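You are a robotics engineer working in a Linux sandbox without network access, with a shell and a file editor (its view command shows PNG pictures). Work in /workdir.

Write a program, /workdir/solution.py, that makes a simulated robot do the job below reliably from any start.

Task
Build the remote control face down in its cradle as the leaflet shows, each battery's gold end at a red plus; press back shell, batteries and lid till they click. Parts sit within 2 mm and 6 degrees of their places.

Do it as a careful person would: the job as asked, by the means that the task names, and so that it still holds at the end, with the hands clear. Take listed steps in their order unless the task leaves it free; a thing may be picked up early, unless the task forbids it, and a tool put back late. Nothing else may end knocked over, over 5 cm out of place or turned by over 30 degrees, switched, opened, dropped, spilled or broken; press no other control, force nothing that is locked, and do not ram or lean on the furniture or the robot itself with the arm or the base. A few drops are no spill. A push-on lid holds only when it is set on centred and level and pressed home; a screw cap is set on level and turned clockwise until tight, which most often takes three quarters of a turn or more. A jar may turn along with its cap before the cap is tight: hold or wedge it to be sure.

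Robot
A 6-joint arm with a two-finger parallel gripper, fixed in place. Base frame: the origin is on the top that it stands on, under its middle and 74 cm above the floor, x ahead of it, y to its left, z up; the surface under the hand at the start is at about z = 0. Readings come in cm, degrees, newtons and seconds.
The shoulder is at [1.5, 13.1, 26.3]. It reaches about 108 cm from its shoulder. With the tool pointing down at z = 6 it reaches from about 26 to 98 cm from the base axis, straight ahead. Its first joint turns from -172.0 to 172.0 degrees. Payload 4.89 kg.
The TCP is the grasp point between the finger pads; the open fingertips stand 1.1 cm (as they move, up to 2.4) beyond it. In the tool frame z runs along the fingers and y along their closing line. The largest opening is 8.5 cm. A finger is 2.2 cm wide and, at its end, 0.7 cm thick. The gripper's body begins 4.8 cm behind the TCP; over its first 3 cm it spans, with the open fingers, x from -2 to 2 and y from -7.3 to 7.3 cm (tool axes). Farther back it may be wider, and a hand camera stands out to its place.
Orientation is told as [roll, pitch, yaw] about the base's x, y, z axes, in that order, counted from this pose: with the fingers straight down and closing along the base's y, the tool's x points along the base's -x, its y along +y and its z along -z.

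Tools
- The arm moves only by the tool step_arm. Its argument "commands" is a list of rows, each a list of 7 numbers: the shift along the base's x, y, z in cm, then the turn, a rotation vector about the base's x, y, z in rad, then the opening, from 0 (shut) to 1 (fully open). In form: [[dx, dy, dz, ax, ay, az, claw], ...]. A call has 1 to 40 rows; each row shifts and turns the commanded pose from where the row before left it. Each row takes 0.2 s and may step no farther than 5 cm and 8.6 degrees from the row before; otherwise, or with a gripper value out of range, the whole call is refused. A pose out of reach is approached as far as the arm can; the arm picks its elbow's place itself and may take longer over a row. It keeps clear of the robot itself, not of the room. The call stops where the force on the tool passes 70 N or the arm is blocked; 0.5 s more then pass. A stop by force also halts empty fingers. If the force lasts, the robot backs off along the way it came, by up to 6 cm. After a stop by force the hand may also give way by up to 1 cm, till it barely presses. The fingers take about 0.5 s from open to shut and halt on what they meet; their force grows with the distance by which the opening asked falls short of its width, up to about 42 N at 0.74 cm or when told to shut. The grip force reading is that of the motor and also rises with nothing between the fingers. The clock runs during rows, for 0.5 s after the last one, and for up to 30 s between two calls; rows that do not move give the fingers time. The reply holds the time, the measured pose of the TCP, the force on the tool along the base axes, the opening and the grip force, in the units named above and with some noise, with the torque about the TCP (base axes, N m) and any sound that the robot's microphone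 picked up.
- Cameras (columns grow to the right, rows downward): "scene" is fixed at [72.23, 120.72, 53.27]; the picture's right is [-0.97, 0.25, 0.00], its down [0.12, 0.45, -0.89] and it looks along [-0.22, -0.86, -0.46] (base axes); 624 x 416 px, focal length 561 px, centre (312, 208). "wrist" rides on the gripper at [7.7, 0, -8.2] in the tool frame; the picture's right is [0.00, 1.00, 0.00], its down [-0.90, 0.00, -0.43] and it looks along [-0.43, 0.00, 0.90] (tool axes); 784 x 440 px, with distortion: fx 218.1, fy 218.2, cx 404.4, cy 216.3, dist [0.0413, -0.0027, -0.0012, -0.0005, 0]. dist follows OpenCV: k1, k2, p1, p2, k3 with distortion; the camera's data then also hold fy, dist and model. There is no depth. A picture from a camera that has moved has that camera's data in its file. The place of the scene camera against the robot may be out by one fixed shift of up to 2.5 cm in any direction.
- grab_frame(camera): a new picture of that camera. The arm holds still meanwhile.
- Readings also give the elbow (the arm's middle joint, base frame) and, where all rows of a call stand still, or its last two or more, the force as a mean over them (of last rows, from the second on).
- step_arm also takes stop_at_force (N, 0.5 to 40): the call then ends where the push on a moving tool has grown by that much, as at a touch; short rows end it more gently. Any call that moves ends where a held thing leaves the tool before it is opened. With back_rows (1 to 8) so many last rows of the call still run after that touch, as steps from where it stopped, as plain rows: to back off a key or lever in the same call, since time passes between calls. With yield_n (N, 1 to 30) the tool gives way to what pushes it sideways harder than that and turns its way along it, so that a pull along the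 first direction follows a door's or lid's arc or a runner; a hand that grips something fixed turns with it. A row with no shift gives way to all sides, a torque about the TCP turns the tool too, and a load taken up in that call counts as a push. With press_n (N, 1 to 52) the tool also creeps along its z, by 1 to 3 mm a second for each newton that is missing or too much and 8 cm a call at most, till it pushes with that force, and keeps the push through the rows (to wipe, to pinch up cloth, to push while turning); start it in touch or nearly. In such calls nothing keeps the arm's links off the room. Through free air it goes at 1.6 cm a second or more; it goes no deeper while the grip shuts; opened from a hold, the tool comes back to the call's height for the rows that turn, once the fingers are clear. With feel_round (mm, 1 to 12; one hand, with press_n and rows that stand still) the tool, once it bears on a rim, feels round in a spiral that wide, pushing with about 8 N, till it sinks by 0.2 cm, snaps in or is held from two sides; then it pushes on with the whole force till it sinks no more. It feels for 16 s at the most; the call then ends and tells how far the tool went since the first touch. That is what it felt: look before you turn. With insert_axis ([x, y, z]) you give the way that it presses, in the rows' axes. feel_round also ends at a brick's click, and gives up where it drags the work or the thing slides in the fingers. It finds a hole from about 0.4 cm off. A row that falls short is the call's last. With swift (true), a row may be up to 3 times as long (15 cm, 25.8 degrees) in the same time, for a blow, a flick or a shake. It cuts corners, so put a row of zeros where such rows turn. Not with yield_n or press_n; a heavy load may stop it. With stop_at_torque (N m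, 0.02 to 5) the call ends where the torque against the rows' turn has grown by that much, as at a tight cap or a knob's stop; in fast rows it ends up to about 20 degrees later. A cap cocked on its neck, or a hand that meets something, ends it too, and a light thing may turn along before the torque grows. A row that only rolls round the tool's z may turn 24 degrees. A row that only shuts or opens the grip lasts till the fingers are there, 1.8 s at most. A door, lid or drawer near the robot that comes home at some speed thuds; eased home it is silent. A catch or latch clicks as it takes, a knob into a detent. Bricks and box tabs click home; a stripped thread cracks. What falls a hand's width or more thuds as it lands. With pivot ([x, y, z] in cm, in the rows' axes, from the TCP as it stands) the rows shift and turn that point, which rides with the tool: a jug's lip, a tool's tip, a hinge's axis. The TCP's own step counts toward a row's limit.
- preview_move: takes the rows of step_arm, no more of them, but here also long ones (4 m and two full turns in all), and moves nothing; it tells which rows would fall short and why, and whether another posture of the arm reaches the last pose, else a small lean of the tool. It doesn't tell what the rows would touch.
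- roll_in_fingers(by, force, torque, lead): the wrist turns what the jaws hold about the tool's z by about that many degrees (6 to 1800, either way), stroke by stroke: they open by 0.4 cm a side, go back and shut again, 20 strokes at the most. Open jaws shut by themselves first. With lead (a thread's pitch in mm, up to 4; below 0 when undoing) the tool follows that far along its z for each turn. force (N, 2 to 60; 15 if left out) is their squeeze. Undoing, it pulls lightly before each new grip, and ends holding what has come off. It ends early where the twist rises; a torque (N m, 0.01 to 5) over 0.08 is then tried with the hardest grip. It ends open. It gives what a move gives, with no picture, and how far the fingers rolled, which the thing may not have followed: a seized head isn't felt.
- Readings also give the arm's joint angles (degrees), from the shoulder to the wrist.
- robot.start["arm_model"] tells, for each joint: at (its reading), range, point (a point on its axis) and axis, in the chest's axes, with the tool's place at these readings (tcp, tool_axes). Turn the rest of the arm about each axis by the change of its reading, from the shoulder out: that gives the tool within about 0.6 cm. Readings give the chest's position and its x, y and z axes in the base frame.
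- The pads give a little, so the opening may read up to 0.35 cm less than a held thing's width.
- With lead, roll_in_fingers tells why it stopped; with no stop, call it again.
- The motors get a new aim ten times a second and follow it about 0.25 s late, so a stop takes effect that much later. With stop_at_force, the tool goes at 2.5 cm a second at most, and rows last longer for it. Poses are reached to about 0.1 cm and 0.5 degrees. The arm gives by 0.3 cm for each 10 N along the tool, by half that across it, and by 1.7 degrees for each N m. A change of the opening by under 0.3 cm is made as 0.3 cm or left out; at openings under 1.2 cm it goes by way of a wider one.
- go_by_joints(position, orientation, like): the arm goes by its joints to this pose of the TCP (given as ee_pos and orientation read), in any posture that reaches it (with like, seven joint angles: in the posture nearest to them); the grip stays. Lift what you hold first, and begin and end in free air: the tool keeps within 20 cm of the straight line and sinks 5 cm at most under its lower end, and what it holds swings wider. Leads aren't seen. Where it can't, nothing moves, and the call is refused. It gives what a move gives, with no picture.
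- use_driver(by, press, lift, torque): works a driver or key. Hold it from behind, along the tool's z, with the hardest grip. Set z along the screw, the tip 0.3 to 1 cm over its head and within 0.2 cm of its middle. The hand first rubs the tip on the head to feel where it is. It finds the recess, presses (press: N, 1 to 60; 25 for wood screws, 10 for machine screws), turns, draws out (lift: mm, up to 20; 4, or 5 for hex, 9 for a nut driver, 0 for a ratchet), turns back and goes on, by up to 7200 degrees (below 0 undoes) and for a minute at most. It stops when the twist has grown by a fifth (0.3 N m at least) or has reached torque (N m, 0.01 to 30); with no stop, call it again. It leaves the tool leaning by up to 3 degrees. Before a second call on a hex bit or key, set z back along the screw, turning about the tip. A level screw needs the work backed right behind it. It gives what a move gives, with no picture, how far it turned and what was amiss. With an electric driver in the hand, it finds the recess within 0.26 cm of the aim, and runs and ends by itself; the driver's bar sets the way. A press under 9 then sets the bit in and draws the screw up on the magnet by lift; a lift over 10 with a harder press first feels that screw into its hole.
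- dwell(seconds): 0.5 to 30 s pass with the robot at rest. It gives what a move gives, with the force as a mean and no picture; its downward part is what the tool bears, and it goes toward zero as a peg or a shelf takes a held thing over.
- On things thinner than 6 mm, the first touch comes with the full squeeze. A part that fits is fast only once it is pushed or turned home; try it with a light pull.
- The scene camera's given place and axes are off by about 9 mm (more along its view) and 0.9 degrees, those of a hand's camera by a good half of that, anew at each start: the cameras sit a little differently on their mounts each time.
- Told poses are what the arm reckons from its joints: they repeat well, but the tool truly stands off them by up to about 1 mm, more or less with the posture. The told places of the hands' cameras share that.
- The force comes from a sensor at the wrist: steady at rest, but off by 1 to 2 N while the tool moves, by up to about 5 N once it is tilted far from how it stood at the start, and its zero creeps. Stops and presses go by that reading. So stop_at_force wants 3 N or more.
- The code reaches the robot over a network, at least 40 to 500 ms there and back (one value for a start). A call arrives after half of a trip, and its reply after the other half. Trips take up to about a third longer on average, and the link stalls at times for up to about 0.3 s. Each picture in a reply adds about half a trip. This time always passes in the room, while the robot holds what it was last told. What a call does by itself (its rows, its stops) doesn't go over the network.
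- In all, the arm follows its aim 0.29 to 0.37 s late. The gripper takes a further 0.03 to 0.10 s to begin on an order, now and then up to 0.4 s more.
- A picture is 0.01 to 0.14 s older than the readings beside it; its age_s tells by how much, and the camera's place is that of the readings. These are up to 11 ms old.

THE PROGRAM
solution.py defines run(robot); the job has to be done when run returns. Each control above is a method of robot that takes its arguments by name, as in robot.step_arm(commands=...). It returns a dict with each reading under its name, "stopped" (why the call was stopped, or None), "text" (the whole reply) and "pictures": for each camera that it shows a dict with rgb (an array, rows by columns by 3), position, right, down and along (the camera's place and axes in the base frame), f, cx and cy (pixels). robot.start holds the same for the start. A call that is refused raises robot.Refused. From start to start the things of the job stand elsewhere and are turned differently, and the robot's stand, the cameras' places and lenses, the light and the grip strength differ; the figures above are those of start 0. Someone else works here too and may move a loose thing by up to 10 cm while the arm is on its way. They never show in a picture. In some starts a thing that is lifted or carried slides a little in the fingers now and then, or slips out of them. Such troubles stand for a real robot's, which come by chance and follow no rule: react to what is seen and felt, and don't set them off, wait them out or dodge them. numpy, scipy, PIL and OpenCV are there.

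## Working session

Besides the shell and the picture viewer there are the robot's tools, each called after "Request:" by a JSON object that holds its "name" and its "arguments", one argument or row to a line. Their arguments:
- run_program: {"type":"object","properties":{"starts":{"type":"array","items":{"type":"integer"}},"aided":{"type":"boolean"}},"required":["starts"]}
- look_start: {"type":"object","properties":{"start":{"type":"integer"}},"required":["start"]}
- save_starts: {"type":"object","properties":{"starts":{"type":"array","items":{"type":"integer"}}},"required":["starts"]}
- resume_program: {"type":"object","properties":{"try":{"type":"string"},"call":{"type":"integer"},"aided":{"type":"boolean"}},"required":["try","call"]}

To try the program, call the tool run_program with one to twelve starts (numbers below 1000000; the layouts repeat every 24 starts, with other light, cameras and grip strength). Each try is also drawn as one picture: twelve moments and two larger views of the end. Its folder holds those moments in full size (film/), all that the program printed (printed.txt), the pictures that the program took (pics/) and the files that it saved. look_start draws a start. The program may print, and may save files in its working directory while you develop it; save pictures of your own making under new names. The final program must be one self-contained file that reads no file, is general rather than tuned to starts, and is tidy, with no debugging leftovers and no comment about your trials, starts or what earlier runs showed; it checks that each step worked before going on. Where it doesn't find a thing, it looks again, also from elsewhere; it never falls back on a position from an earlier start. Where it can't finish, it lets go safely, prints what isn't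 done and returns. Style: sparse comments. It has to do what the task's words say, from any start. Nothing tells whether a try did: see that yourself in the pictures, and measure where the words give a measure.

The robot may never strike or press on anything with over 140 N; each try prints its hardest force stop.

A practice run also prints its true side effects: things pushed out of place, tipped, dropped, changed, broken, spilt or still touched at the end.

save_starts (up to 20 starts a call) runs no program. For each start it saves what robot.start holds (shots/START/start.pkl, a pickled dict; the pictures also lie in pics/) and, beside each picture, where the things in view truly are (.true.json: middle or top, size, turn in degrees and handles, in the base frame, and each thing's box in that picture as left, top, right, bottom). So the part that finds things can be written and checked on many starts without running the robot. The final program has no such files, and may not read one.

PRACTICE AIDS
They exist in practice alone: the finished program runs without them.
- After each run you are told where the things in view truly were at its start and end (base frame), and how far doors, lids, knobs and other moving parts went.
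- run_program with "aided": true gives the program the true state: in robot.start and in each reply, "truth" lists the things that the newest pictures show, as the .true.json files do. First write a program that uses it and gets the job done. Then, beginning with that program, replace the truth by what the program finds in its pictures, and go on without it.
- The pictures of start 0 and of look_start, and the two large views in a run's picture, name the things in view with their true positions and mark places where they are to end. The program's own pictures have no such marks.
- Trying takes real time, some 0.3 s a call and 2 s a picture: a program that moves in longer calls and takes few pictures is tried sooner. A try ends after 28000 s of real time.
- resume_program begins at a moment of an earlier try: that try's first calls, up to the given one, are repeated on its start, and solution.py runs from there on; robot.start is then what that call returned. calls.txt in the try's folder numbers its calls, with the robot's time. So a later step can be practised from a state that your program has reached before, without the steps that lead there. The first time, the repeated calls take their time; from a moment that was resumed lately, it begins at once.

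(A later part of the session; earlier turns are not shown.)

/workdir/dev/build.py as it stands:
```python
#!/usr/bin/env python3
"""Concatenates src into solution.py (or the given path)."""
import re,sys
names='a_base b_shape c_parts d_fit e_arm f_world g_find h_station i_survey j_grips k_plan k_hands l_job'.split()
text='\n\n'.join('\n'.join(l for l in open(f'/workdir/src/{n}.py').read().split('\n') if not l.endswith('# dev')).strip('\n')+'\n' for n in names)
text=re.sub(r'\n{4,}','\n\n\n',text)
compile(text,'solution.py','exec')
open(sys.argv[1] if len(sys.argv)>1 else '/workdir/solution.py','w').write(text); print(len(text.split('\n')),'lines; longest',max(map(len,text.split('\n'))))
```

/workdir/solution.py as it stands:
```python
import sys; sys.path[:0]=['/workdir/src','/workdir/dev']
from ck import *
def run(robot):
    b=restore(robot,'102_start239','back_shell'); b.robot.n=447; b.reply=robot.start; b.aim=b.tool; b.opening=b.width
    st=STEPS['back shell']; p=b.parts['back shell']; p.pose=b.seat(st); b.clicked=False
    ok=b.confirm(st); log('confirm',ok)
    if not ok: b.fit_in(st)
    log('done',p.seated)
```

```bash
cd /workdir; cat src/d_fit.py src/g_find.py
```

```text
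from c_parts import *  # dev


# ---------------------------------------------------------------- fitting shapes to pictures

LEVEL = (1, 1, 1e-4, 1e-4, 1e-4, 1)


def blur(image, sigma):
    return cv2.GaussianBlur(image, (0, 0), sigma, borderType=cv2.BORDER_REPLICATE)


def total(image):
    return image[..., 0] + image[..., 1] + image[..., 2]


class Eye:
    """The hand camera's lens, and the correction of its told place."""

    def __init__(self, picture):
        self.f = np.array([picture['f'], picture.get('fy', picture['f'])])
        self.centre = np.array([picture['cx'], picture['cy']])
        self.dist = picture.get('dist', np.zeros(5))
        self.fix = np.eye(4)
        self.softness = 0.9
        self.table = None

    def pixels(self, x, y):
        k1, k2, p1, p2, k3 = (float(k) for k in self.dist)
        r = np.minimum(x * x + y * y, 9)
        g = 1 + r * (k1 + r * (k2 + r * k3))
        return (self.centre[0] + self.f[0] * (x * g + 2 * p1 * x * y + p2 * (r + 2 * x * x)),
                self.centre[1] + self.f[1] * (y * g + p1 * (r + 2 * y * y) + 2 * p2 * x * y))


class View:
    """A picture, with what of the hand stands in it."""

    def __init__(self, eye, picture, tool=None, hand=()):
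        self.eye, self.rgb, self.tool, self.hand, self.cover = eye, picture['rgb'], tool, list(hand), None
        axes = np.c_[picture['right'], picture['down'], picture['along']]
        self.told = pose(picture['position'], Rotation.from_matrix(axes).as_matrix())

    @property
    def lens(self):
        return self.told @ self.eye.fix

    def project(self, points):
        q = apply(inv(self.lens), points)
        z = np.maximum(q[..., 2], 1e-3)
        return self.eye.pixels(q[..., 0] / z, q[..., 1] / z)

    def clear_of_hand(self, points):
        if self.cover is None:
            hand = [(s, inv(self.lens) @ T) for s, T in self.hand]
            self.cover = render(hand, 100.0, np.array([200.0, 110.0]), (400, 220))[0] > 0
        q = apply(inv(self.lens), points)
        q = np.clip(100 * q[..., :2] / np.maximum(q[..., 2:], 1e-3) + (200.5, 110.5), 0, (399, 219)).astype(int)
        return ~self.cover[q[..., 1], q[..., 0]]

    def sample(self, u, v, soften=0.0):
        image = self.rgb.astype(np.float32)
        u, v = u.astype(np.float32), v.astype(np.float32)
        h, w = image.shape[:2]
        return (cv2.remap(blur(image, soften) if soften else image, u, v, cv2.INTER_CUBIC, None, cv2.BORDER_REPLICATE),
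                (u > 1) & (v > 1) & (u < w - 2) & (v < h - 2))


class Patch:
    """The undistorted part of a view round some points, at a given zoom."""

    def __init__(self, view, points, zoom, margin=14):
        eye = view.eye
        self.view, self.f = view, eye.f[0] * zoom
        q = apply(inv(view.lens), points)
        q = np.clip(q[:, :2] / np.maximum(q[:, 2:], 0.5), (-1.8, -1.0), (1.7, 1.0)) * self.f
        self.centre = margin - q.min(0)
        self.size = tuple(int(n) for n in np.ptp(q, axis=0) + 2 * margin)
        self.x, self.y = np.meshgrid(*[(np.arange(n) - c) / self.f for n, c in zip(self.size, self.centre)])
        soften = max(0.5, 0.9 / zoom)
        self.sigma = zoom * np.hypot(soften, eye.softness)
        self.image, self.valid = view.sample(*eye.pixels(self.x, self.y), soften)
        if view.hand:
            self.valid &= self.draw(view.hand)[0] == 0
        self.reach = np.ones((2 * int(1.7 * self.sigma) + 1,) * 2, np.uint8)
        self.inner = cv2.erode(self.valid.astype(np.uint8), self.reach) > 0

    def draw(self, bodies):
        back = inv(self.view.lens)
        return render([(s, back @ T) for s, T in bodies], self.f, self.centre, self.size)

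    def colours(self, tone):
        """The colour that each tone has, locally, in the picture."""
        h, w = tone.shape
        cell = int(3 * self.sigma) + 1
        rows, columns = h // cell + 1, w // cell + 1
        rank = np.cumsum(np.bincount(tone.ravel()) > 0) - 1
        count = rank[-1] + 1
        key = ((rank[tone] * rows + (np.arange(h) // cell)[:, None]) * columns + np.arange(w) // cell).ravel()
        edge = np.zeros((h, w), np.float32)
        edge[1:-1, 1:-1] = (tone[1:-1, 2:] != tone[1:-1, :-2]) | (tone[2:, 1:-1] != tone[:-2, 1:-1])
        weight = self.valid * np.exp(-5 * self.sigma * blur(edge, self.sigma)) + 1e-9

        def local(values):
            sums = np.bincount(key, values.ravel(), count * rows * columns).astype(np.float32)
            sums = sums.reshape(count, rows, columns)
            wide = cv2.sepFilter2D(sums.reshape(-1, columns), -1, np.float32([0.4, 1, 0.4]), np.float32([1]))
            wide = wide.reshape(sums.shape)
            out = wide + 1e-4 * sums.sum((1, 2), keepdims=True)
            out[:, 1:] += 0.4 * wide[:, :-1]
            out[:, :-1] += 0.4 * wide[:, 1:]
            return out.ravel()

        norm = local(weight) + 1e-12
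        means = np.stack([local(weight * self.image[..., c]) / norm for c in range(3)], -1)
        return means[key].reshape(h, w, 3)

    def compare(self, bodies):
        """Draws the bodies in the picture's own colours; gives the slopes and weights for moving the first."""
        tone, near = self.draw(bodies)
        mine = (tone > 0) & (tone <= len(bodies[0][0].paints))
        paint = self.colours(tone)
        front = cv2.dilate(near, self.reach)
        own = cv2.dilate(near * mine, self.reach)
        dx, dy = np.zeros_like(paint), np.zeros_like(paint)
        dx[:, 1:-1] = (paint[:, 2:] - paint[:, :-2]) * (tone[:, 2:] != tone[:, :-2])[..., None]
        dy[1:-1] = (paint[2:] - paint[:-2]) * (tone[2:] != tone[:-2])[..., None]
        dx, dy = blur(dx, self.sigma) / 2, blur(dy, self.sigma) / 2
        steep = total(dx * dx + dy * dy) * self.sigma ** 2
        rest = self.image - blur(paint, self.sigma)
        dx, dy, rest = (q - cv2.blur(q, (2 * int(3 * self.sigma) + 1,) * 2) for q in (dx, dy, rest))
        noise = blur(total(rest * rest), 1.5 * self.sigma)
        weight = 1 / (6 + noise + 0.12 * blur(steep, 1.5 * self.sigma)) / self.sigma ** 2
        use = self.inner & (own > 0) & (own > 0.998 * front) & (steep > 0.3)
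        self.tone, self.mine, self.paint = tone, mine, paint
        return use, own[use], dx[use], dy[use], rest[use], weight[use]

    def equations(self, bodies):
        """Normal equations for a small twist of the first body, in the lens's axes."""
        use, near, dx, dy, rest, weight = self.compare(bodies)
        x, y, zero = self.x[use], self.y[use], np.zeros(len(near))
        du = self.f * np.c_[near, zero, -x * near, -x * y, 1 + x * x, -y]
        dv = self.f * np.c_[zero, near, -y * near, -1 - y * y, x * y, x]
        xx, xy, yy = (weight * total(q) for q in (dx * dx, dx * dy, dy * dy))
        H = du.T @ (xx[:, None] * du + xy[:, None] * dv) + dv.T @ (xy[:, None] * du + yy[:, None] * dv)
        g = du.T @ (weight * total(dx * rest)) + dv.T @ (weight * total(dy * rest))
        return H, -g


def refine(shape, T, views, others=(), zooms=(0.5, 1, 2), slack=(1, 1, 1, 0.5, 0.5, 0.5), prior=None, rounds=5):
    """Moves the shape till its edges lie on those in the views. slack: how far it may stray from prior, own axes."""
    prior = T if prior is None else prior
    hold = np.diag(1 / np.square(slack))
    for zoom in zooms:
        patches = [Patch(v, apply(T, shape.corners), zoom) for v in views]
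        for _ in range(rounds):
            H, g = hold.copy(), -hold @ twist_of(inv(prior) @ T)
            for patch in patches:
                A = adjoint(inv(patch.view.lens) @ T)
                h, b = patch.equations([(shape, T), *others])
                H, g = H + A.T @ h @ A, g + A.T @ b
            step = np.linalg.solve(H, g) * 1.3
            moved = nudged(T, step)
            far = np.abs(apply(moved, shape.corners) - apply(T, shape.corners)).max()
            T = moved
            if far < 0.012 / zoom:
                break
    return T


def calibrate(eye, bodies, views, others=(), zooms=(0.5, 1, 2), rounds=4, doubt=0.1):
    """Corrects the camera's place on the hand and the poses of level (shape, pose) bodies; doubt is in their heights."""
    poses, levels = [T for _, T in bodies], [flat(*T[:3, 3], yaw_of(T)) for _, T in bodies]
    hold = 1 / np.square([0.4, 0.4, 0.7] + [0.012] * 3 + [3, 3, doubt, 1e-4, 1e-4, 0.3] * len(bodies))
    for zoom in np.repeat(zooms, rounds):
        H = np.diag(hold)
        g = -hold * np.concatenate([twist_of(eye.fix)] + [twist_of(inv(L) @ T) for L, T in zip(levels, poses)])
        placed = [(s, T) for (s, _), T in zip(bodies, poses)]
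        for i, (shape, T) in enumerate(placed):
            for view in views:
                patch = Patch(view, apply(T, shape.corners), zoom)
                h, b = patch.equations([placed[i], *placed[:i], *placed[i + 1:], *others])
                J = np.zeros((6, len(g)))
                J[:, :6], J[:, 6 * i + 6:6 * i + 12] = -np.eye(6), adjoint(inv(view.lens) @ T)
                H, g = H + J.T @ h @ J, g + J.T @ b
        step = np.linalg.solve(H, g).reshape(-1, 6) * 1.3
        eye.fix, poses = nudged(eye.fix, step[0]), [nudged(T, d) for T, d in zip(poses, step[1:])]
    return poses
from f_world import *  # dev


# ---------------------------------------------------------------- finding shapes in pictures

# Log brightness, red - blue and green - magenta against the table top, then the spreads of brightness and of hue.
PAINTS = {
    'table': (0, 0, 0, 0.45, 0.06), 'wood': (0.15, 0.93, 0.05, 0.45, 0.1), 'slate': (-0.35, 0.15, 0.01, 0.4, 0.05),
    'white': (0.55, 0.31, 0, 0.35, 0.05), 'grey': (0.3, 0.2, 0, 0.3, 0.05), 'black': (-1.2, 0.28, 0, 0.5, 0.12),
    'navy': (-0.5, -0.29, 0.03, 0.4, 0.1), 'orange': (-0.1, 1.65, -0.05, 0.4, 0.2), 'green': (-0.55, 0, 0.66, 0.4, 0.14),
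    'ruby': (-1.3, 0.95, -0.38, 0.5, 0.22), 'pink': (0.1, 0.85, -0.36, 0.3, 0.1), 'gold': (-0.3, 1.6, 0.4, 0.6, 0.22),
    'yellow': (0.35, 1.8, 0.55, 0.3, 0.22), 'red': (-0.1, 1.1, -0.38, 0.5, 0.25), 'steel': (0.2, 0.3, 0, 0.6, 0.07),
    'sage': (0.15, 0.31, 0.1, 0.35, 0.05)}
GROUNDS = ('table', 'wood', 'slate', 'white', 'black')
OPPONENT = np.float32([[1 / 3, 1 / 3, 1 / 3], [1, 0, -1], [-0.5, 1, -0.5]])


def tints(image):
    return cv2.transform(np.log(np.maximum(image, 0) + 6), OPPONENT)


def table_tint(view):
    """The blue of the table top as this camera shows it."""
    t = tints(blur(view.rgb.astype(np.float32), 1.5))[:240:3, ::3].reshape(-1, 3)
    t = t[t[:, 0] > np.median(t[:, 0]) - 0.7]
    blue = np.percentile(t[:, 1], 6)
    for _ in range(4):
        tint = np.median(t[np.abs(t[:, 1] - blue) < 0.09], 0)
        blue = tint[1]
    return tint


def misfit(tint, paint):
    *mean, bright, hue = PAINTS[paint]
    d = (tint - np.float32(mean)) / np.float32([bright, hue, 0.7 * hue])
    return 3 * np.log1p(total(d * d) / 5) + np.float32(np.log(bright * hue * hue))


def edges(tint):
    """Edge directions as doubled-angle vectors, near unit length where the edge is clear."""
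    tint = blur(tint * np.float32([1, 0.6, 0.6]), 0.8)
    gx, gy = (cv2.Sobel(tint, -1, *d, scale=0.125) for d in ((1, 0), (0, 1)))
    xx, yy = total(gx * gx), total(gy * gy)
    return np.dstack([xx - yy, 2 * total(gx * gy)]) / (xx + yy + 0.03 ** 2)[..., None]


class Plan:
    """A view redrawn from straight above, on a level grid round a point."""

    def __init__(self, view, spot, half, scale, known=()):
        self.spot, self.scale, self.n = spot, scale, int(half * scale)
        offset = view.lens[:3, 3] - spot
        self.back = inv(pose(view.lens[:3, 3], np.diag([1.0, -1, -1])))
        self.f, self.centre = scale * offset[2], self.n + scale * offset[:2] * (1, -1)
        self.drift = -scale * offset[:2] * (1, -1) / offset[2]
        steps = np.arange(-self.n, self.n + 1) / scale
        self.points = spot + np.dstack([*np.meshgrid(steps, -steps), np.zeros((len(steps),) * 2)])
        detail = view.eye.f[0] / np.linalg.norm(offset) / scale
        image, self.valid = view.sample(*view.project(self.points), max(0.6, 0.45 * detail))
        self.tone, _ = render([(s, self.back @ T) for s, T in known], self.f, self.centre, self.valid.shape)
        self.known = np.array(['table'] + [p for s, _ in known for p in s.paints])
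        self.valid &= view.clear_of_hand(self.points) & ~self.expects('print')
        self.tint = tints(image) - view.eye.table
        self.edges = edges(self.tint) * cv2.erode(self.valid.astype(np.uint8), np.ones((5, 5)))[..., None]
        self.grounds = {p: misfit(self.tint, p) for p in GROUNDS}
        if known:
            for p in set(self.known[np.unique(self.tone)]) - {'white', 'black', 'print'} | set(GROUNDS[:3]):
                self.grounds[p] = misfit(self.tint, p) + (3 if p in GROUNDS else 30) * ~self.expects(p)

    def expects(self, paint):
        return cv2.dilate((self.known == paint)[self.tone].astype(np.uint8), np.ones((5, 5))) > 0

    def odds(self, paint):
        """From -1 to 1, how much more a pixel looks like the paint than like a background."""
        rival = np.min([m for p, m in self.grounds.items() if p != paint], 0)
        odds = np.tanh(0.4 * (rival - misfit(self.tint, paint))) * self.valid
        if paint == 'ruby':
            odds = np.maximum(odds, 0.7 * self.odds('white'))  # it glares
        return np.where(self.expects(paint), np.minimum(odds, 0), odds).astype(np.float32)

    def seek(self, shape):
        self.shape, self.paints = shape, sorted(set(shape.paints) - {'steel'})
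        odds = [self.odds(p) for p in self.paints]
        self.cues = [*odds, np.maximum(odds[self.paints.index(shape.lead)], 0), *cv2.split(self.edges)]
        self.index = np.array([-1] + [self.paints.index(p) if p != 'steel' else -1 for p in shape.paints])
        return self

    def match(self, T, reach):
        """The shape's score for shifts from T of up to reach pixels."""
        shape, P = self.shape, self.back @ T
        q = apply(P, shape.corners)
        q = self.f * q[:, :2] / q[:, 2:] + self.centre
        low = np.floor(q.min(0)).astype(int) - 5
        w, h = np.ceil(q.max(0)).astype(int) + 6 - low
        tone, near = render([(shape, P)], self.f, self.centre - low, (w, h))
        inside = tone > 0
        look = np.float32([(0, 0, 0)] + [PAINTS[p][:3] for p in shape.paints])
        look[shape.tones + 1, 0] += 0.35 * (shape.normal @ T[2, :3] - 1)
        tint = look[tone]
        tint[inside, 0] -= np.minimum(0.6 * (1 / near[inside] - 1 / near.max()), 0.3)
        outline = edges(tint)
        masks = [(self.index[tone] == i).astype(np.float32) for i in range(len(self.paints))]
        shares = [m.sum() ** 0.5 for m in masks]
        grown = cv2.dilate(inside.astype(np.float32), None)
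        hull = cv2.fillConvexPoly(0 * grown, cv2.convexHull(cv2.findNonZero(grown)), 1)
        ring, holes = cv2.dilate(hull, np.ones((7, 7))) - hull, hull - grown
        stencil = [m / max(s * sum(shares), 1) for m, s in zip(masks, shares)] \
            + [-0.7 * ring / ring.sum() - 0.5 * holes / (holes.sum() + 0.03 * hull.sum())] \
            + list(cv2.split(outline / (outline ** 2).sum()))
        score = 0
        for cue, weights in zip(self.cues, stencil):
            window = cv2.warpAffine(cue, np.float32([[1, 0, reach - low[0]], [0, 1, reach - low[1]]]),
                                    (w + 2 * reach, h + 2 * reach), flags=cv2.INTER_NEAREST)
            score = score + cv2.matchTemplate(window, weights, cv2.TM_CCORR)
        return score / 2


def spots(shape, views, height, size, scale, half, known=()):
    """Places where the views show a blot of the shape's leading paint, best first."""
    found = []
    for view in views:
        plan = Plan(view, np.r_[(view.lens[:3, 3] + 0.3 * half * view.lens[:3, 2])[:2], height], half, scale, known)
        odds = np.maximum(plan.odds(shape.lead), 0)
        blot = blur(odds, size * scale) - blur(odds + 0.3 * ~plan.valid.astype(bool), 2.2 * size * scale).astype(np.float32)
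        peaks = (blot >= cv2.dilate(blot, np.ones((2 * int(1.5 * size * scale) + 1,) * 2))) & (blot > 0.02)
        found += zip(blot[peaks], plan.points[peaks])
    kept = []
    for _, p in sorted(found, key=lambda f: -f[0]):
        if all(np.linalg.norm(p - q) > 2 * size + 1 for q in kept):
            kept.append(p)
    return kept


def search(shape, turns, spot, views, reach, scale, rises=(0,), known=()):
    """For each orientation, the best pose near spot and its score; best first."""
    half = reach + np.linalg.norm(shape.high - shape.middle) + 2
    plans = [Plan(view, spot, half, scale, known).seek(shape) for view in views]
    n, found = int(reach * scale), []
    shifts = np.round([[p.drift * dz for p in plans] for dz in rises]).astype(int)
    extra = int(np.abs(shifts).max())
    for R in turns:
        T = pose(spot - R @ shape.middle, R)
        maps = [p.match(T, n + extra) for p in plans]
        scores = np.array([sum(m[y:y + 2 * n + 1, x:x + 2 * n + 1] for m, (x, y) in zip(maps, row + extra))
                           for row in shifts]) / len(plans)
        k, i, j = np.unravel_index(scores.argmax(), scores.shape)
        found.append((scores.max(), pose(((j - n) / scale, (n - i) / scale, rises[k])) @ T))
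    return sorted(found, key=lambda f: -f[0])


def likeness(shape, T, views, known):
    """How well the views bear a pose out: about 0 for nothing there, 0.4 to 0.9 for the real thing."""
    middle, half = apply(T, shape.middle), np.linalg.norm(shape.high - shape.middle) + 1.5
    return np.mean([Plan(v, middle, half, 12, known).seek(shape).match(T, 0)[0, 0] for v in views])


def spins(step, middle=0.0, span=360):
    return [turn('z', middle + a) for a in np.arange(-span / 2, span / 2, step) + step / 2]


def leaflet_feet(views, middle, yaw):
    """Poses of the leaflets near a place, told by the straight white edge that each stands on."""
    scale = 2
    plans = [Plan(view, np.r_[middle[:2], 0], 90, scale) for view in views]
    seen = [p.valid * (np.hypot(*(p.points - v.lens[:3, 3]).T[:2]).T < 1.3 * v.lens[2, 3]) for p, v in zip(plans, views)]
    blue = sum(s * np.clip(p.tint[..., 1] / 0.12 - 1, -1, 1) for p, s in zip(plans, seen)) / np.maximum(sum(seen), 1)
    white = sum(s * p.odds('white') for p, s in zip(plans, seen)) / np.maximum(sum(seen), 1)
    steps = np.arange(-26 * scale, 26 * scale + 1) / scale
    grid = np.stack(np.meshgrid(steps, -steps), -1)
    angles, scores = yaw + np.arange(-30, 31, 2), []
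    for angle in angles:
        x, y = (grid @ turn('z', angle)[:2, :2]).transpose(2, 0, 1)
        sheet, before = (np.abs(x) < 21) & (y > 0) & (y < 1.6), (np.abs(x) < 21) & (y < 0) & (y > -1.6)
        beside = (np.abs(np.abs(x) - 23) < 2) & (y > 0) & (y < 1.6)
        scores.append(cv2.filter2D(white, -1, 0.4 * (sheet / sheet.sum() - before / before.sum()))
                      - cv2.filter2D(blue, -1, 0.2 * beside / beside.sum()))
    scores, points, found = np.array(scores), plans[0].points, []
    scores[:, (points - middle) @ turn('z', yaw)[:, 1] < 6] = 0
    while scores.max() > 0.45 and len(found) < 4:
        k, i, j = np.unravel_index(scores.argmax(), scores.shape)
        found.append(flat(*points[i, j], angles[k]))
        scores[:, np.linalg.norm(points - points[i, j], axis=2) < 38] = 0
    return found
```

```bash
cd /workdir; python3 dev/build.py tmp/solution_105.py; python3 -m pyflakes tmp/solution_105.py 2>&1 | head; grep -n "dev\b\|log(\|snap(\|DEBUG\|BUILDER\|open(\|truth" tmp/solution_105.py | head; python3 - <<'E'
import ast,re
src=open('/workdir/tmp/solution_105.py').read(); t=ast.parse(src)
names=[n.name for n in ast.walk(t) if isinstance(n,(ast.FunctionDef,ast.ClassDef))]+[x.id for n in t.body if isinstance(n,ast.Assign) for tg in n.targets for x in ast.walk(tg) if isinstance(x,ast.Name)]
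print([n for n in set(names) if len(re.findall(r'\b'+n+r'\b',src))<2])
# unused locals
for f in ast.walk(t):
    if isinstance(f,ast.FunctionDef):
        st={x.id for x in ast.walk(f) if isinstance(x,ast.Name) and isinstance(x.ctx,ast.Store)}|{a.arg for a in f.args.args}
        ld={x.id for x in ast.walk(f) if isinstance(x,ast.Name) and isinstance(x.ctx,ast.Load)}
        u=st-ld-{'_','self'}
        if u: print(f.name,u)
E
```

```text
2027 lines; longest 128
python3.13: No module named pyflakes
788:    return cv2.transform(np.log(np.maximum(image, 0) + 6), OPPONENT)
805:    return 3 * np.log1p(total(d * d) / 5) + np.float32(np.log(bright * hue * hue))
1158:    return np.log(reverse / as_is)
[]
```

```bash
cd /workdir; python3 - <<'E'
import glob,re
tot=0
for f in sorted(glob.glob('runs/*/log.txt')):
    n=int(f.split('/')[1][:3])
    if n<42: continue
    txt=open(f).read()
    segs=re.split(r'== checkpoint ',txt)
    for i,s in enumerate(segs[1:],1):
        name=s.split()[0]
        if name in('back_shell','first_battery','second_battery','battery_lid'):
            done = i<len(segs)-1 or ('END' in s and '!STOPPED' not in s)
            if done:
                tot+=1
                h=s.count('heard snap')+s.count('heard click')
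                if h!=1: print(f,name,h,[l for l in s.split('\n') if l.startswith('heard')])
print(tot)
E
cat runs/10[0-4]*/texts.txt runs/09*/texts.txt | grep -o "heard[^|\[]*" | sort | uniq -c | sort -rn | head
```

```text
runs/059_start94/log.txt back_shell 0 []
runs/102_start239/log.txt back_shell 0 []
runs/102_start239/log.txt second_battery 0 []
575
    232 heard: snap 
    229 heard']
      2 heard', 'stops so far']
      1 heard', 'stops so far', 'stopped in row 3']
```

```bash
cd /workdir; awk '/checkpoint back_shell/,/checkpoint first_battery/' runs/059_start94/log.txt | cut -c1-120; awk '/checkpoint second_battery/,/checkpoint battery_lid/' runs/102_start239/log.txt | cut -c1-120 | tail -12; grep -h heard runs/102_start234/texts.txt | cut -c1-300
```

```text
== checkpoint back_shell call 472
inspect back shell .82 (90.95 37.85 .02 y-1.1 t0.1)
  snap 1
sighted .77 (-.08 -.03 .00 y-.3 t0.0)
  snap 2
touch .01
touch -.02
sighted .33 (-.15 .03 .00 y-.5 t0.0)
  snap 3
touch -.56
inspect infrared window .12 (61.77 11.29 2.18 y-137.9 t16.5)
  snap 4
touch -.45
!coax (-.15 .03 .00 y-.5 t0.0) -.65
sighted .25 (-.11 -.10 .00 y1.7 t0.0)
  snap 5
touch -.49
inspect infrared window .06 (61.41 11.17 2.20 y-136.0 t28.5)
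  snap 6
touch -.51
!coax (-.11 -.10 .00 y1.7 t0.0) -.63
sighted .19 (-.15 -.20 .00 y6.0 t0.0)
  snap 7
inspect infrared window .05 (61.71 11.70 2.20 y40.1 t6.6)
  snap 8
touch -.48
!coax (-.15 -.20 .00 y6.0 t0.0) -.64
sighted .27 (.21 -.15 .00 y-1.8 t0.0)
  snap 9
inspect infrared window -.15 (61.02 12.07 1.90 y40.4 t37.8)
  snap 10
!review circuit board False
== checkpoint circuit_board call 563
inspect circuit board .77 (56.97 15.03 2.22 y-134.4 t2.7)
  snap 11
shift .38 [(56.82 15.35 5.13 y85.4 t177.3) (44.89 40.74 2.95 y0.0 t180.0) (45.18 41.00 .05 y-47.8 t0.0)]
take circuit board .63 (56.94 15.03 2.26 y-134.6 t4.1) .06 1.62
at grip [.11 .03 -.03] None
gripped 1.20 1.18 18.40 [-.10 .70 .80]
inspect circuit board .81 (45.32 41.09 -.03 y-47.5 t0.3)
  snap 12
sighted .74 (.09 -.09 .00 y-.4 t0.0)
  snap 13
touch .01
!review display True
sighted .57 (.00 -.06 .00 y0.1 t0.0)
  snap 14
touch .01
!review rocker True
sighted .62 (.07 -.05 .00 y-.7 t0.0)
  snap 15
touch .02
!review power key True
sighted .53 (.02 -.07 .00 y-.5 t0.0)
  snap 16
touch .01
!review key mat True
sighted .25 (-.02 -.15 .00 y-.9 t0.0)
  snap 17
touch -.47
inspect infrared window -.03 (61.39 10.69 .62 y44.3 t11.4)
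  snap 18
touch -.55
!coax (-.02 -.15 .00 y-.9 t0.0) -.60
sighted .31 (-.15 -.07 .00 y1.7 t0.0)
  snap 19
touch -.59
inspect infrared window -.01 (60.70 11.40 1.49 y44.6 t93.6)
  snap 20
touch -.59
!coax (-.15 -.07 .00 y1.7 t0.0) -.60
sighted .34 (-.06 -.10 .00 y1.6 t0.0)
  snap 21
touch -.54
inspect infrared window -.16 (60.75 10.60 .71 y34.8 t32.7)
  snap 22
touch -.49
!coax (-.06 -.10 .00 y1.6 t0.0) -.62
sighted .33 (.00 -.11 .00 y0.9 t0.0)
  snap 23
touch -.48
inspect infrared window .07 (61.58 12.22 1.98 y42.5 t123.8)
  snap 24
!review infrared window False
== checkpoint infrared_window call 719
inspect infrared window -.07 (61.50 11.11 1.05 y42.2 t18.7)
  snap 25
!near .64 (65.32 5.97 -.30 y-157.5 t30.0)
inspect infrared window .79 (65.63 5.66 .30 y-148.8 t89.7)
  snap 26
inspect infrared window .80 (65.62 5.66 .31 y-149.2 t88.7)
  snap 27
shift 4.38 [(64.69 7.21 2.55 y-59.0 t150.0) (57.39 35.64 2.48 y31.8 t135.0) (55.94 34.74 .16 y-58.3 t13.7)]
take infrared window .61 (65.62 5.66 .30 y-149.2 t88.8) .00 .12
ground .08
at grip [-.02 .02 .04] None
gripped 2.20 2.19 16.90 [-.30 -.60 .90]
inspect infrared window .70 (55.92 34.87 .02 y-56.8 t1.6)
  snap 28
outward (55.92 34.87 .01 y-56.7 t1.7) .06
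take infrared window .75 (55.91 34.84 .02 y-56.9 t0.0) .02 .07
at grip [.04 -.04 .03] None
gripped .80 .78 23.90 [-.20 -.30 1.70]
hold .01 [.00 .00 -.08] [-.09 -.01 .00] .80 24.00
  snap 29
  snap 30
put (-.01 .03 .05 y-.0 t0.1) [-.50 .10 3.90]
sighted .62 (-.06 .01 .00 y0.9 t0.0)
  snap 31
touch -.01
inspect circuit board .81 (45.33 41.10 -.05 y-47.5 t0.5)
  snap 32
take circuit board .66 (45.31 41.06 -.06 y-47.5 t0.0) .05 .10
at grip [.04 -.03 -.03] None
gripped 1.20 1.18 17.50 [.00 .20 1.20]
hold .41 [.00 .00 -.22] [-.04 -.01 .00] 1.20 17.50
  snap 33
  snap 34
put (.02 .00 .15 y0.0 t0.4) [.00 -.40 .50]
sighted .75 (-.03 -.01 .00 y-.1 t0.0)
  snap 35
touch .01
touch -.02
sighted .65 (-.04 .00 .00 y0.4 t0.0)
  snap 36
touch .01
inspect back shell .83 (90.96 37.88 .00 y-1.1 t0.1)
  snap 37
take back shell .79 (90.96 37.86 .00 y-1.1 t0.0) .02 .03
at grip [-.05 -.03 -.03] None
gripped 5.48 5.48 16.90 [.60 .10 2.40]
hold .60 [.28 .02 -.43] [.00 -.01 -.05] 5.48 17.30
  snap 38
!stuck .26
[-.06 -.13 -.17] stopped in row 2: it sank and bears agai
  snap 39
put (.07 .07 .18 y-.8 t0.4) [-1.00 2.00 1.90]
sighted .77 (.07 .04 .00 y-.1 t0.0)
  snap 40
touch .13
press 15 -.06
heard snap
press 30 -.22
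touch -.01
AUDIT frame 0 -.1 z2.0 y0 t0 | display 0 -.1 z2.1 y0 t0 | rocker 0 0 z1.8 y-180 t0 | key 0 0 z1.8 y-180 t0 | mat 0 0 z1.
inspect second battery .61 (56.98 23.24 3.39 y-131.7 t31.0)
  snap 74
touch -.22
!coax (-.08 .47 .00 y1.2 t0.0) -.27
sighted .23 (-.07 -.17 .00 y-1.2 t0.0)
  snap 75
touch .23
press 20 -.02 [-4.00 1.60 20.20]
press 32 -.03 [-7.20 .40 30.70]
press 44 -.05 [-11.20 -.60 43.20]
touch .02
== checkpoint battery_lid call 1084 [-.07 -.03 -.01]
504 step_arm heard: snap ["joints allow a turn about the tool's z of", 'heard']
548 step_arm heard: snap | stops so far: 1, the hardest at 70 N | stopped in row 3: the force on the tool passed its limit at 70 N (the readings are from after the stop); the commanded pose is now the measured one ["joints allow a turn about the tool's z of", 'heard', 'stops so far', 'stopped in row
597 step_arm heard: snap | stops so far: 1, the hardest at 70 N ["joints allow a turn about the tool's z of", 'heard', 'stops so far']
636 step_arm heard: snap | stops so far: 1, the hardest at 70 N ["joints allow a turn about the tool's z of", 'heard', 'stops so far']
```

```bash
cd /workdir; python3 dev/build.py; cp solution.py tmp/solution_105.py; rm -rf tmp/src_105; cp -r src tmp/src_105
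```

```text
2027 lines; longest 128
```

Request:
{"name": "run_program", "arguments": {
  "starts": [252,253,254,255,256,257,258,259,260,261,262,263]
}}

```text
start 252: the program ran to its end; ended at 1106 s after 657 calls; force stops 0; side effects: none; picture: runs/105_start252/film.png
truly, at the start (base frame, cm): front shell middle [40.4, 28.7, 0.6], turned 97.0 degrees; display frame middle [75.2, 28.0, 1.7], turned -138.0 degrees; display middle [69.9, 33.3, 1.7], turned -133.0 degrees; key mat middle [45.5, 16.5, 1.2], turned -20.0 degrees; temperature rocker middle [87.9, 30.4, 0.4], turned -176.0 degrees; power key middle [52.8, 12.1, 0.4], turned 34.0 degrees; infrared window middle [41.4, 23.7, 0.6], turned 87.0 degrees; circuit board middle [49.7, 6.0, 2.1], turned -137.0 degrees; back shell middle [72.7, 52.1, 0.8], turned 101.0 degrees; black battery middle [34.0, 4.6, 1.3], turned -31.0 degrees; black battery middle [30.9, -1.9, 0.5], turned -171.0 degrees; battery lid middle [44.5, -3.2, 1.7], turned -135.0 degrees; parts board middle [43.9, 4.5, 0.8], turned -135.0 degrees; clogged filter middle [29.3, -8.8, 0.8], turned -45.0 degrees; black thumb nut middle [19.4, -16.5, 5.0], turned -135.0 degrees; remote control leaflet middle [79.4, 0.2, 13.3], turned -121.0 degrees
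truly, at the end (base frame, cm): front shell middle [55.8, 16.3, 2.2], turned -135.0 degrees; back shell middle [55.8, 16.3, 3.0], turned -135.0 degrees; battery lid middle [52.6, 19.5, 3.7], turned -135.0 degrees; parts board middle [43.9, 4.5, 0.8], turned -135.0 degrees; parts board middle [67.7, 28.2, 0.8], turned -135.0 degrees; remote control leaflet middle [79.4, 0.2, 13.3], turned -121.0 degrees; clogged filter middle [29.3, -8.8, 0.8], turned -45.0 degrees
The remote control is built.

start 253: the program ran to its end; ended at 1133 s after 675 calls; force stops 0; side effects: none; picture: runs/105_start253/film.png
truly, at the start (base frame, cm): front shell middle [60.0, 25.2, 2.1], turned 39.0 degrees; display frame middle [75.2, 25.5, 1.7], turned -140.0 degrees; display middle [70.1, 31.0, 1.7], turned -135.0 degrees; key mat middle [38.9, 25.4, 0.4], turned 172.0 degrees; temperature rocker middle [79.8, 22.7, 0.7], turned 135.0 degrees; power key middle [61.8, 41.3, 0.4], turned 31.0 degrees; infrared window middle [42.4, 0.0, 1.4], turned -79.0 degrees; circuit board middle [55.3, 2.8, 2.1], turned -135.0 degrees; back shell middle [75.9, 46.0, 0.8], turned 10.0 degrees; black battery middle [34.1, 15.8, 0.5], turned 141.0 degrees; black battery middle [44.7, -15.3, 0.5], turned -75.0 degrees; battery lid middle [50.4, -6.5, 1.7], turned -133.0 degrees; parts board middle [49.6, 1.2, 0.8], turned -133.0 degrees; parts board middle [67.7, 26.0, 0.8], turned -137.0 degrees; clogged filter middle [29.3, -8.8, 0.8], turned -45.0 degrees; remote control leaflet middle [73.1, -7.5, 13.3], turned -134.0 degrees
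truly, at the end (base frame, cm): front shell middle [55.8, 16.3, 2.2], turned -135.0 degrees; back shell middle [55.8, 16.3, 3.0], turned -135.0 degrees; battery lid middle [52.7, 19.5, 3.7], turned -135.0 degrees; parts board middle [67.7, 26.0, 0.8], turned -137.0 degrees; parts board middle [49.6, 1.2, 0.8], turned -133.0 degrees; remote control leaflet middle [73.1, -7.5, 13.3], turned -134.0 degrees; clogged filter middle [29.3, -8.8, 0.8], turned -45.0 degrees
The remote control is built.

start 254: the program ran to its end; ended at 85 s after 37 calls; force stops 0; side effects: none; picture: runs/105_start254/film.png
truly, at the start (base frame, cm): front shell middle [61.3, 25.6, 2.1], turned -29.0 degrees; display frame middle [78.8, 31.5, 1.7], turned -138.0 degrees; display middle [73.5, 36.8, 1.7], turned -133.0 degrees; key mat middle [36.4, 17.9, 0.9], turned -159.0 degrees; temperature rocker middle [48.7, 31.7, 0.4], turned 33.0 degrees; power key middle [64.4, 53.6, 0.4], turned 83.0 degrees; infrared window middle [28.8, 16.9, 0.6], turned -3.0 degrees; circuit board middle [50.5, 10.8, 2.1], turned -141.0 degrees; back shell middle [85.3, 44.0, 0.8], turned -135.0 degrees; black battery middle [46.3, 9.8, 1.3], turned -178.0 degrees; black battery middle [46.4, -10.1, 0.5], turned 49.0 degrees; battery lid middle [44.7, 2.1, 1.7], turned -139.0 degrees; parts board middle [44.7, 9.7, 0.8], turned -139.0 degrees; remote control leaflet middle [79.7, 0.1, 13.3], turned -145.0 degrees; clogged filter middle [32.8, -5.2, 0.8], turned -45.0 degrees; parts board middle [71.2, 31.7, 0.8], turned -135.0 degrees
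truly, at the end (base frame, cm): front shell middle [61.3, 25.6, 2.1], turned -29.0 degrees; display frame middle [78.8, 31.5, 1.7], turned -138.0 degrees; display middle [73.5, 36.8, 1.7], turned -133.0 degrees; key mat middle [36.4, 17.9, 0.9], turned -159.0 degrees; temperature rocker middle [48.7, 31.7, 0.4], turned 33.0 degrees; power key middle [64.4, 53.6, 0.4], turned 83.0 degrees; infrared window middle [28.8, 16.9, 0.6], turned -3.0 degrees; circuit board middle [50.5, 10.8, 2.1], turned -141.0 degrees; back shell middle [85.3, 44.0, 0.8], turned -135.0 degrees; black battery middle [46.3, 9.8, 1.3], turned -178.0 degrees; black battery middle [46.4, -10.1, 0.5], turned 49.0 degrees; battery lid middle [44.7, 2.1, 1.7], turned -139.0 degrees; parts board middle [71.2, 31.7, 0.8], turned -135.0 degrees; parts board middle [44.7, 9.7, 0.8], turned -139.0 degrees; remote control leaflet middle [79.7, 0.1, 13.3], turned -145.0 degrees
Stopped: the cradle is not to be seen. Not built in: circuit board, battery lid, front shell, back shell, display, display frame, key mat, rocker, power key, infrared window, first battery, second battery.

start 255: the program ran to its end; ended at 1001 s after 564 calls; force stops 0; side effects: none; picture: runs/105_start255/film.png
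truly, at the start (base frame, cm): front shell middle [74.0, 46.8, 1.4], turned -103.0 degrees; display frame middle [82.6, 34.7, 1.7], turned -137.0 degrees; display middle [77.2, 39.9, 1.7], turned -132.0 degrees; key mat middle [43.1, 35.6, 0.4], turned -32.0 degrees; temperature rocker middle [68.1, 30.3, 1.2], turned 145.0 degrees; power key middle [52.5, 33.7, 0.4], turned -9.0 degrees; infrared window middle [44.0, -0.5, 0.6], turned -84.0 degrees; circuit board middle [57.2, 11.2, 2.1], turned -141.0 degrees; back shell middle [77.0, 60.8, 0.8], turned 3.0 degrees; black battery middle [46.2, 9.8, 1.3], turned -145.0 degrees; black battery middle [32.6, 10.1, 0.5], turned 0.0 degrees; battery lid middle [51.4, 2.4, 1.7], turned -139.0 degrees; parts board middle [51.4, 10.1, 0.8], turned -139.0 degrees; clogged filter middle [36.3, -1.7, 0.8], turned -45.0 degrees; parts board middle [75.0, 34.7, 0.8], turned -134.0 degrees; remote control leaflet middle [85.3, 3.8, 13.3], turned -127.0 degrees
truly, at the end (base frame, cm): front shell middle [62.9, 23.4, 2.2], turned -135.0 degrees; back shell middle [62.9, 23.4, 3.0], turned -135.0 degrees; battery lid middle [59.7, 26.6, 3.7], turned -135.0 degrees; parts board middle [75.0, 34.8, 0.8], turned -134.0 degrees; parts board middle [51.4, 10.1, 0.8], turned -139.0 degrees; remote control leaflet middle [85.3, 3.8, 13.3], turned -127.0 degrees; clogged filter middle [36.3, -1.7, 0.8], turned -45.0 degrees
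The remote control is built.

start 256: the program ran to its end; ended at 1095 s after 644 calls; force stops 0; side effects: none; picture: runs/105_start256/film.png
truly, at the start (base frame, cm): front shell middle [43.2, 14.5, 1.4], turned 135.0 degrees; display frame middle [82.9, 33.6, 1.7], turned -134.0 degrees; display middle [77.3, 38.6, 1.7], turned -129.0 degrees; key mat middle [38.6, 21.2, 0.4], turned 100.0 degrees; temperature rocker middle [93.5, 34.9, 0.4], turned 71.0 degrees; power key middle [71.6, 57.4, 0.4], turned -157.0 degrees; infrared window middle [45.4, -3.4, 0.6], turned -24.0 degrees; circuit board middle [57.5, 13.1, 2.1], turned -140.0 degrees; back shell middle [87.7, 51.2, 0.8], turned -67.0 degrees; black battery middle [48.7, 9.3, 1.3], turned -11.0 degrees; black battery middle [31.1, 25.4, 0.5], turned -160.0 degrees; battery lid middle [51.9, 4.2, 1.7], turned -138.0 degrees; parts board middle [51.7, 11.8, 0.8], turned -138.0 degrees; parts board middle [75.4, 33.4, 0.8], turned -131.0 degrees; remote control leaflet middle [87.9, 6.9, 13.3], turned -136.0 degrees
truly, at the end (base frame, cm): front shell middle [62.9, 23.4, 2.2], turned -135.0 degrees; back shell middle [62.9, 23.4, 3.0], turned -135.0 degrees; battery lid middle [59.7, 26.5, 3.7], turned -135.0 degrees; parts board middle [51.7, 11.8, 0.8], turned -138.0 degrees; parts board middle [75.4, 33.4, 0.8], turned -131.0 degrees; remote control leaflet middle [87.9, 6.9, 13.3], turned -136.0 degrees; clogged filter middle [36.3, -1.7, 0.8], turned -45.0 degrees
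The remote control is built.

start 257: the program ran to its end; ended at 1258 s after 685 calls; force stops 0; side effects: none; picture: runs/105_start257/film.png
truly, at the start (base frame, cm): front shell middle [80.9, 57.8, 0.6], turned 114.0 degrees; display frame middle [78.9, 38.3, 1.7], turned -134.0 degrees; display middle [73.3, 43.3, 1.7], turned -129.0 degrees; key mat middle [43.0, 36.3, 0.4], turned 17.0 degrees; temperature rocker middle [57.0, 46.0, 0.4], turned 68.0 degrees; power key middle [72.9, 34.3, 1.2], turned 137.0 degrees; infrared window middle [69.4, 21.1, 0.6], turned 98.0 degrees; circuit board middle [51.5, 13.3, 2.1], turned -128.0 degrees; back shell middle [85.8, 47.3, 0.8], turned -119.0 degrees; black battery middle [41.8, 26.5, 0.5], turned 157.0 degrees; black battery middle [34.4, 33.1, 0.5], turned -101.0 degrees; battery lid middle [47.7, 3.5, 1.7], turned -126.0 degrees
truly, at the end (base frame, cm): front shell middle [59.3, 26.9, 2.2], turned -135.0 degrees; back shell middle [59.3, 26.9, 3.0], turned -135.0 degrees; battery lid middle [56.1, 30.1, 3.7], turned -135.0 degrees; parts board middle [71.4, 38.0, 0.8], turned -131.0 degrees; parts board middle [46.0, 10.9, 0.8], turned -126.0 degrees; remote control leaflet middle [75.2, 7.6, 13.3], turned -135.0 degrees; clogged filter middle [32.8, 1.8, 0.8], turned -45.0 degrees
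The remote control is built.

start 258: the program ran to its end; ended at 1173 s after 651 calls; force stops 0; side effects: none; picture: runs/105_start258/film.png
truly, at the start (base frame, cm): front shell middle [56.4, 29.9, 1.6], turned 84.0 degrees; display frame middle [71.7, 24.5, 1.7], turned -138.0 degrees; display middle [66.4, 29.8, 1.7], turned -133.0 degrees; key mat middle [40.4, 25.2, 0.4], turned -17.0 degrees; temperature rocker middle [59.2, 39.6, 0.4], turned -6.0 degrees; power key middle [72.0, 44.6, 0.4], turned -175.0 degrees; infrared window middle [27.1, 19.2, 0.4], turned -103.0 degrees; circuit board middle [38.0, 9.4, 2.1], turned -122.0 degrees; back shell middle [84.1, 37.3, 0.8], turned -79.0 degrees; black battery middle [38.1, 3.1, 1.3], turned -96.0 degrees; black battery middle [38.1, -14.5, 0.5], turned -176.0 degrees; battery lid middle [35.4, -0.8, 1.7], turned -120.0 degrees; parts board middle [32.8, 6.4, 0.8], turned -120.0 degrees; remote control leaflet middle [68.5, -11.9, 13.3], turned -142.0 degrees; clogged filter middle [25.7, -12.3, 0.8], turned -45.0 degrees; parts board middle [64.1, 24.7, 0.8], turned -135.0 degrees
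truly, at the end (base frame, cm): front shell middle [52.3, 12.8, 2.3], turned -135.0 degrees; back shell middle [52.3, 12.8, 3.1], turned -135.0 degrees; battery lid middle [49.1, 16.0, 3.8], turned -135.0 degrees; parts board middle [64.1, 24.7, 0.8], turned -135.0 degrees; parts board middle [32.8, 6.4, 0.8], turned -120.0 degrees; remote control leaflet middle [68.5, -11.9, 13.3], turned -142.0 degrees; clogged filter middle [25.7, -12.3, 0.8], turned -45.0 degrees
The remote control is built.

start 259: the program ran to its end; ended at 1174 s after 676 calls; force stops 0; side effects: none; picture: runs/105_start259/film.png
truly, at the start (base frame, cm): front shell middle [73.1, 42.6, 0.6], turned 128.0 degrees; display frame middle [70.6, 25.3, 1.7], turned -136.0 degrees; display middle [65.1, 30.5, 1.7], turned -131.0 degrees; key mat middle [42.9, 34.5, 0.4], turned 141.0 degrees; temperature rocker middle [49.3, 24.4, 0.7], turned -136.0 degrees; power key middle [60.7, 24.6, 1.2], turned 125.0 degrees; infrared window middle [38.4, 20.2, 0.6], turned -101.0 degrees; circuit board middle [46.1, 2.4, 2.1], turned -137.0 degrees; back shell middle [83.2, 27.9, 0.8], turned -139.0 degrees; black battery middle [30.5, -7.4, 0.5], turned -138.0 degrees; black battery middle [27.3, 15.0, 0.5], turned -173.0 degrees; battery lid middle [40.9, -6.7, 1.7], turned -135.0 degrees; parts board middle [63.0, 25.3, 0.8], turned -133.0 degrees
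truly, at the end (base frame, cm): front shell middle [52.3, 12.8, 2.2], turned -135.0 degrees; back shell middle [52.3, 12.8, 3.0], turned -135.0 degrees; battery lid middle [49.1, 15.9, 3.7], turned -135.0 degrees; parts board middle [63.0, 25.3, 0.8], turned -133.0 degrees; parts board middle [40.4, 0.9, 0.8], turned -135.0 degrees; remote control leaflet middle [64.7, -14.7, 13.3], turned -126.0 degrees; clogged filter middle [25.7, -12.3, 0.8], turned -45.0 degrees
The remote control is built.

start 260: the program ran to its end; ended at 1002 s after 597 calls; force stops 0; side effects: none; picture: runs/105_start260/film.png
truly, at the start (base frame, cm): front shell middle [85.1, 51.4, 1.8], turned 141.0 degrees; display frame middle [72.4, 36.9, 1.7], turned -137.0 degrees; display middle [67.0, 42.0, 1.7], turned -132.0 degrees; key mat middle [25.4, 20.6, 0.4], turned -146.0 degrees; temperature rocker middle [31.8, 28.5, 0.4], turned -42.0 degrees; power key middle [45.7, 42.9, 0.4], turned -43.0 degrees; infrared window middle [49.5, 7.1, 0.6], turned 86.0 degrees; circuit board middle [46.1, 16.6, 2.1], turned -137.0 degrees; back shell middle [81.9, 45.7, 0.8], turned -144.0 degrees; black battery middle [34.0, 27.4, 0.5], turned 134.0 degrees; black battery middle [29.7, 11.5, 1.1], turned 171.0 degrees; battery lid middle [40.9, 7.4, 1.7], turned -135.0 degrees; parts board middle [40.4, 15.1, 0.8], turned -135.0 degrees
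truly, at the end (base frame, cm): front shell middle [52.3, 27.0, 2.2], turned -135.0 degrees; back shell middle [52.3, 27.0, 3.0], turned -135.0 degrees; battery lid middle [49.1, 30.1, 3.7], turned -135.0 degrees; parts board middle [64.9, 36.9, 0.8], turned -134.0 degrees; parts board middle [40.4, 15.0, 0.8], turned -135.0 degrees; remote control leaflet middle [65.2, 5.0, 13.3], turned -135.0 degrees; clogged filter middle [25.7, 1.8, 0.8], turned -45.0 degrees
The remote control is built.

start 261: the program ran to its end; ended at 1136 s after 617 calls; force stops 0; side effects: none; picture: runs/105_start261/film.png
truly, at the start (base frame, cm): front shell middle [99.2, -13.5, 1.5], turned 113.0 degrees; display frame middle [78.0, -33.4, 1.7], turned 177.0 degrees; display middle [78.0, -25.9, 1.7], turned -178.0 degrees; key mat middle [67.9, -9.7, 0.4], turned -149.0 degrees; temperature rocker middle [88.7, -43.6, 0.4], turned 139.0 degrees; power key middle [61.3, -39.7, 0.4], turned 20.0 degrees; infrared window middle [25.0, -20.8, 0.6], turned 124.0 degrees; circuit board middle [44.8, -25.3, 2.1], turned 179.0 degrees; back shell middle [89.5, -13.5, 0.8], turned 2.0 degrees; black battery middle [35.3, -17.5, 1.3], turned -120.0 degrees; battery lid middle [34.7, -28.2, 1.7], turned -179.0 degrees; parts board middle [39.6, -22.3, 0.8], turned -179.0 degrees
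truly, at the end (base frame, cm): front shell middle [56.0, -27.9, 2.2], turned 180.0 degrees; back shell middle [56.0, -27.9, 3.0], turned 180.0 degrees; battery lid middle [56.0, -23.5, 3.7], turned 179.0 degrees; parts board middle [39.6, -22.3, 0.8], turned -179.0 degrees; parts board middle [72.8, -27.9, 0.8], turned 180.0 degrees; remote control leaflet middle [46.3, -53.2, 13.3], turned -178.0 degrees; clogged filter middle [19.5, -26.9, 0.8], turned -90.0 degrees
The remote control is built.

start 262: the program ran to its end; ended at 1054 s after 648 calls; force stops 0; side effects: none; picture: runs/105_start262/film.png
truly, at the start (base frame, cm): front shell middle [88.6, 45.3, 2.2], turned 41.0 degrees; display frame middle [79.0, 26.6, 1.7], turned -132.0 degrees; display middle [73.2, 31.4, 1.7], turned -127.0 degrees; key mat middle [45.9, 33.5, 0.4], turned -3.0 degrees; temperature rocker middle [61.6, 53.4, 0.4], turned 71.0 degrees; power key middle [61.1, 6.6, 0.4], turned -46.0 degrees; infrared window middle [41.8, -7.1, 1.4], turned -67.0 degrees; circuit board middle [52.7, 2.0, 2.1], turned -137.0 degrees; back shell middle [90.9, 37.9, 0.8], turned -1.0 degrees; black battery middle [44.3, -0.9, 1.5], turned -135.0 degrees; black battery middle [25.9, 13.2, 0.5], turned 61.0 degrees; battery lid middle [47.6, -7.2, 1.7], turned -135.0 degrees; remote control leaflet middle [75.6, -1.9, 13.3], turned -134.0 degrees; parts board middle [47.0, 0.4, 0.8], turned -135.0 degrees; clogged filter middle [29.3, -8.8, 0.8], turned -45.0 degrees; black thumb nut middle [19.4, -16.5, 5.0], turned -135.0 degrees
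truly, at the end (base frame, cm): front shell middle [55.8, 16.4, 2.2], turned -135.0 degrees; back shell middle [55.8, 16.4, 3.0], turned -135.0 degrees; battery lid middle [52.7, 19.5, 3.7], turned -135.0 degrees; parts board middle [71.5, 26.1, 0.8], turned -129.0 degrees; parts board middle [47.0, 0.5, 0.8], turned -135.0 degrees; remote control leaflet middle [75.6, -1.9, 13.3], turned -134.0 degrees; clogged filter middle [29.3, -8.8, 0.8], turned -45.0 degrees
The remote control is built.

start 263: the program ran to its end; ended at 1152 s after 603 calls; force stops 0; side effects: none; picture: runs/105_start263/film.png
truly, at the start (base frame, cm): front shell middle [44.5, 28.9, 0.6], turned 99.0 degrees; display frame middle [79.0, 33.3, 1.7], turned -147.0 degrees; display middle [74.6, 39.4, 1.7], turned -142.0 degrees; key mat middle [42.6, 20.3, 0.8], turned -160.0 degrees; temperature rocker middle [85.5, 28.4, 0.4], turned -65.0 degrees; power key middle [66.6, 35.0, 1.2], turned -52.0 degrees; infrared window middle [43.6, -8.6, 0.6], turned -55.0 degrees; circuit board middle [53.5, 10.1, 2.1], turned -138.0 degrees; back shell middle [88.2, 47.0, 0.8], turned -3.0 degrees; black battery middle [34.1, 15.5, 0.5], turned -102.0 degrees; black battery middle [44.0, 5.8, 1.3], turned -38.0 degrees; battery lid middle [48.2, 1.0, 1.7], turned -136.0 degrees
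truly, at the end (base frame, cm): front shell middle [59.4, 19.9, 2.2], turned -135.0 degrees; back shell middle [59.4, 19.9, 3.0], turned -135.0 degrees; battery lid middle [56.2, 23.0, 3.7], turned -134.0 degrees; parts board middle [47.7, 8.6, 0.8], turned -136.0 degrees; parts board middle [71.5, 34.7, 0.8], turned -144.0 degrees; remote control leaflet middle [82.5, 3.6, 13.3], turned -143.0 degrees; clogged filter middle [32.8, -5.2, 0.8], turned -45.0 degrees
The remote control is built.
```

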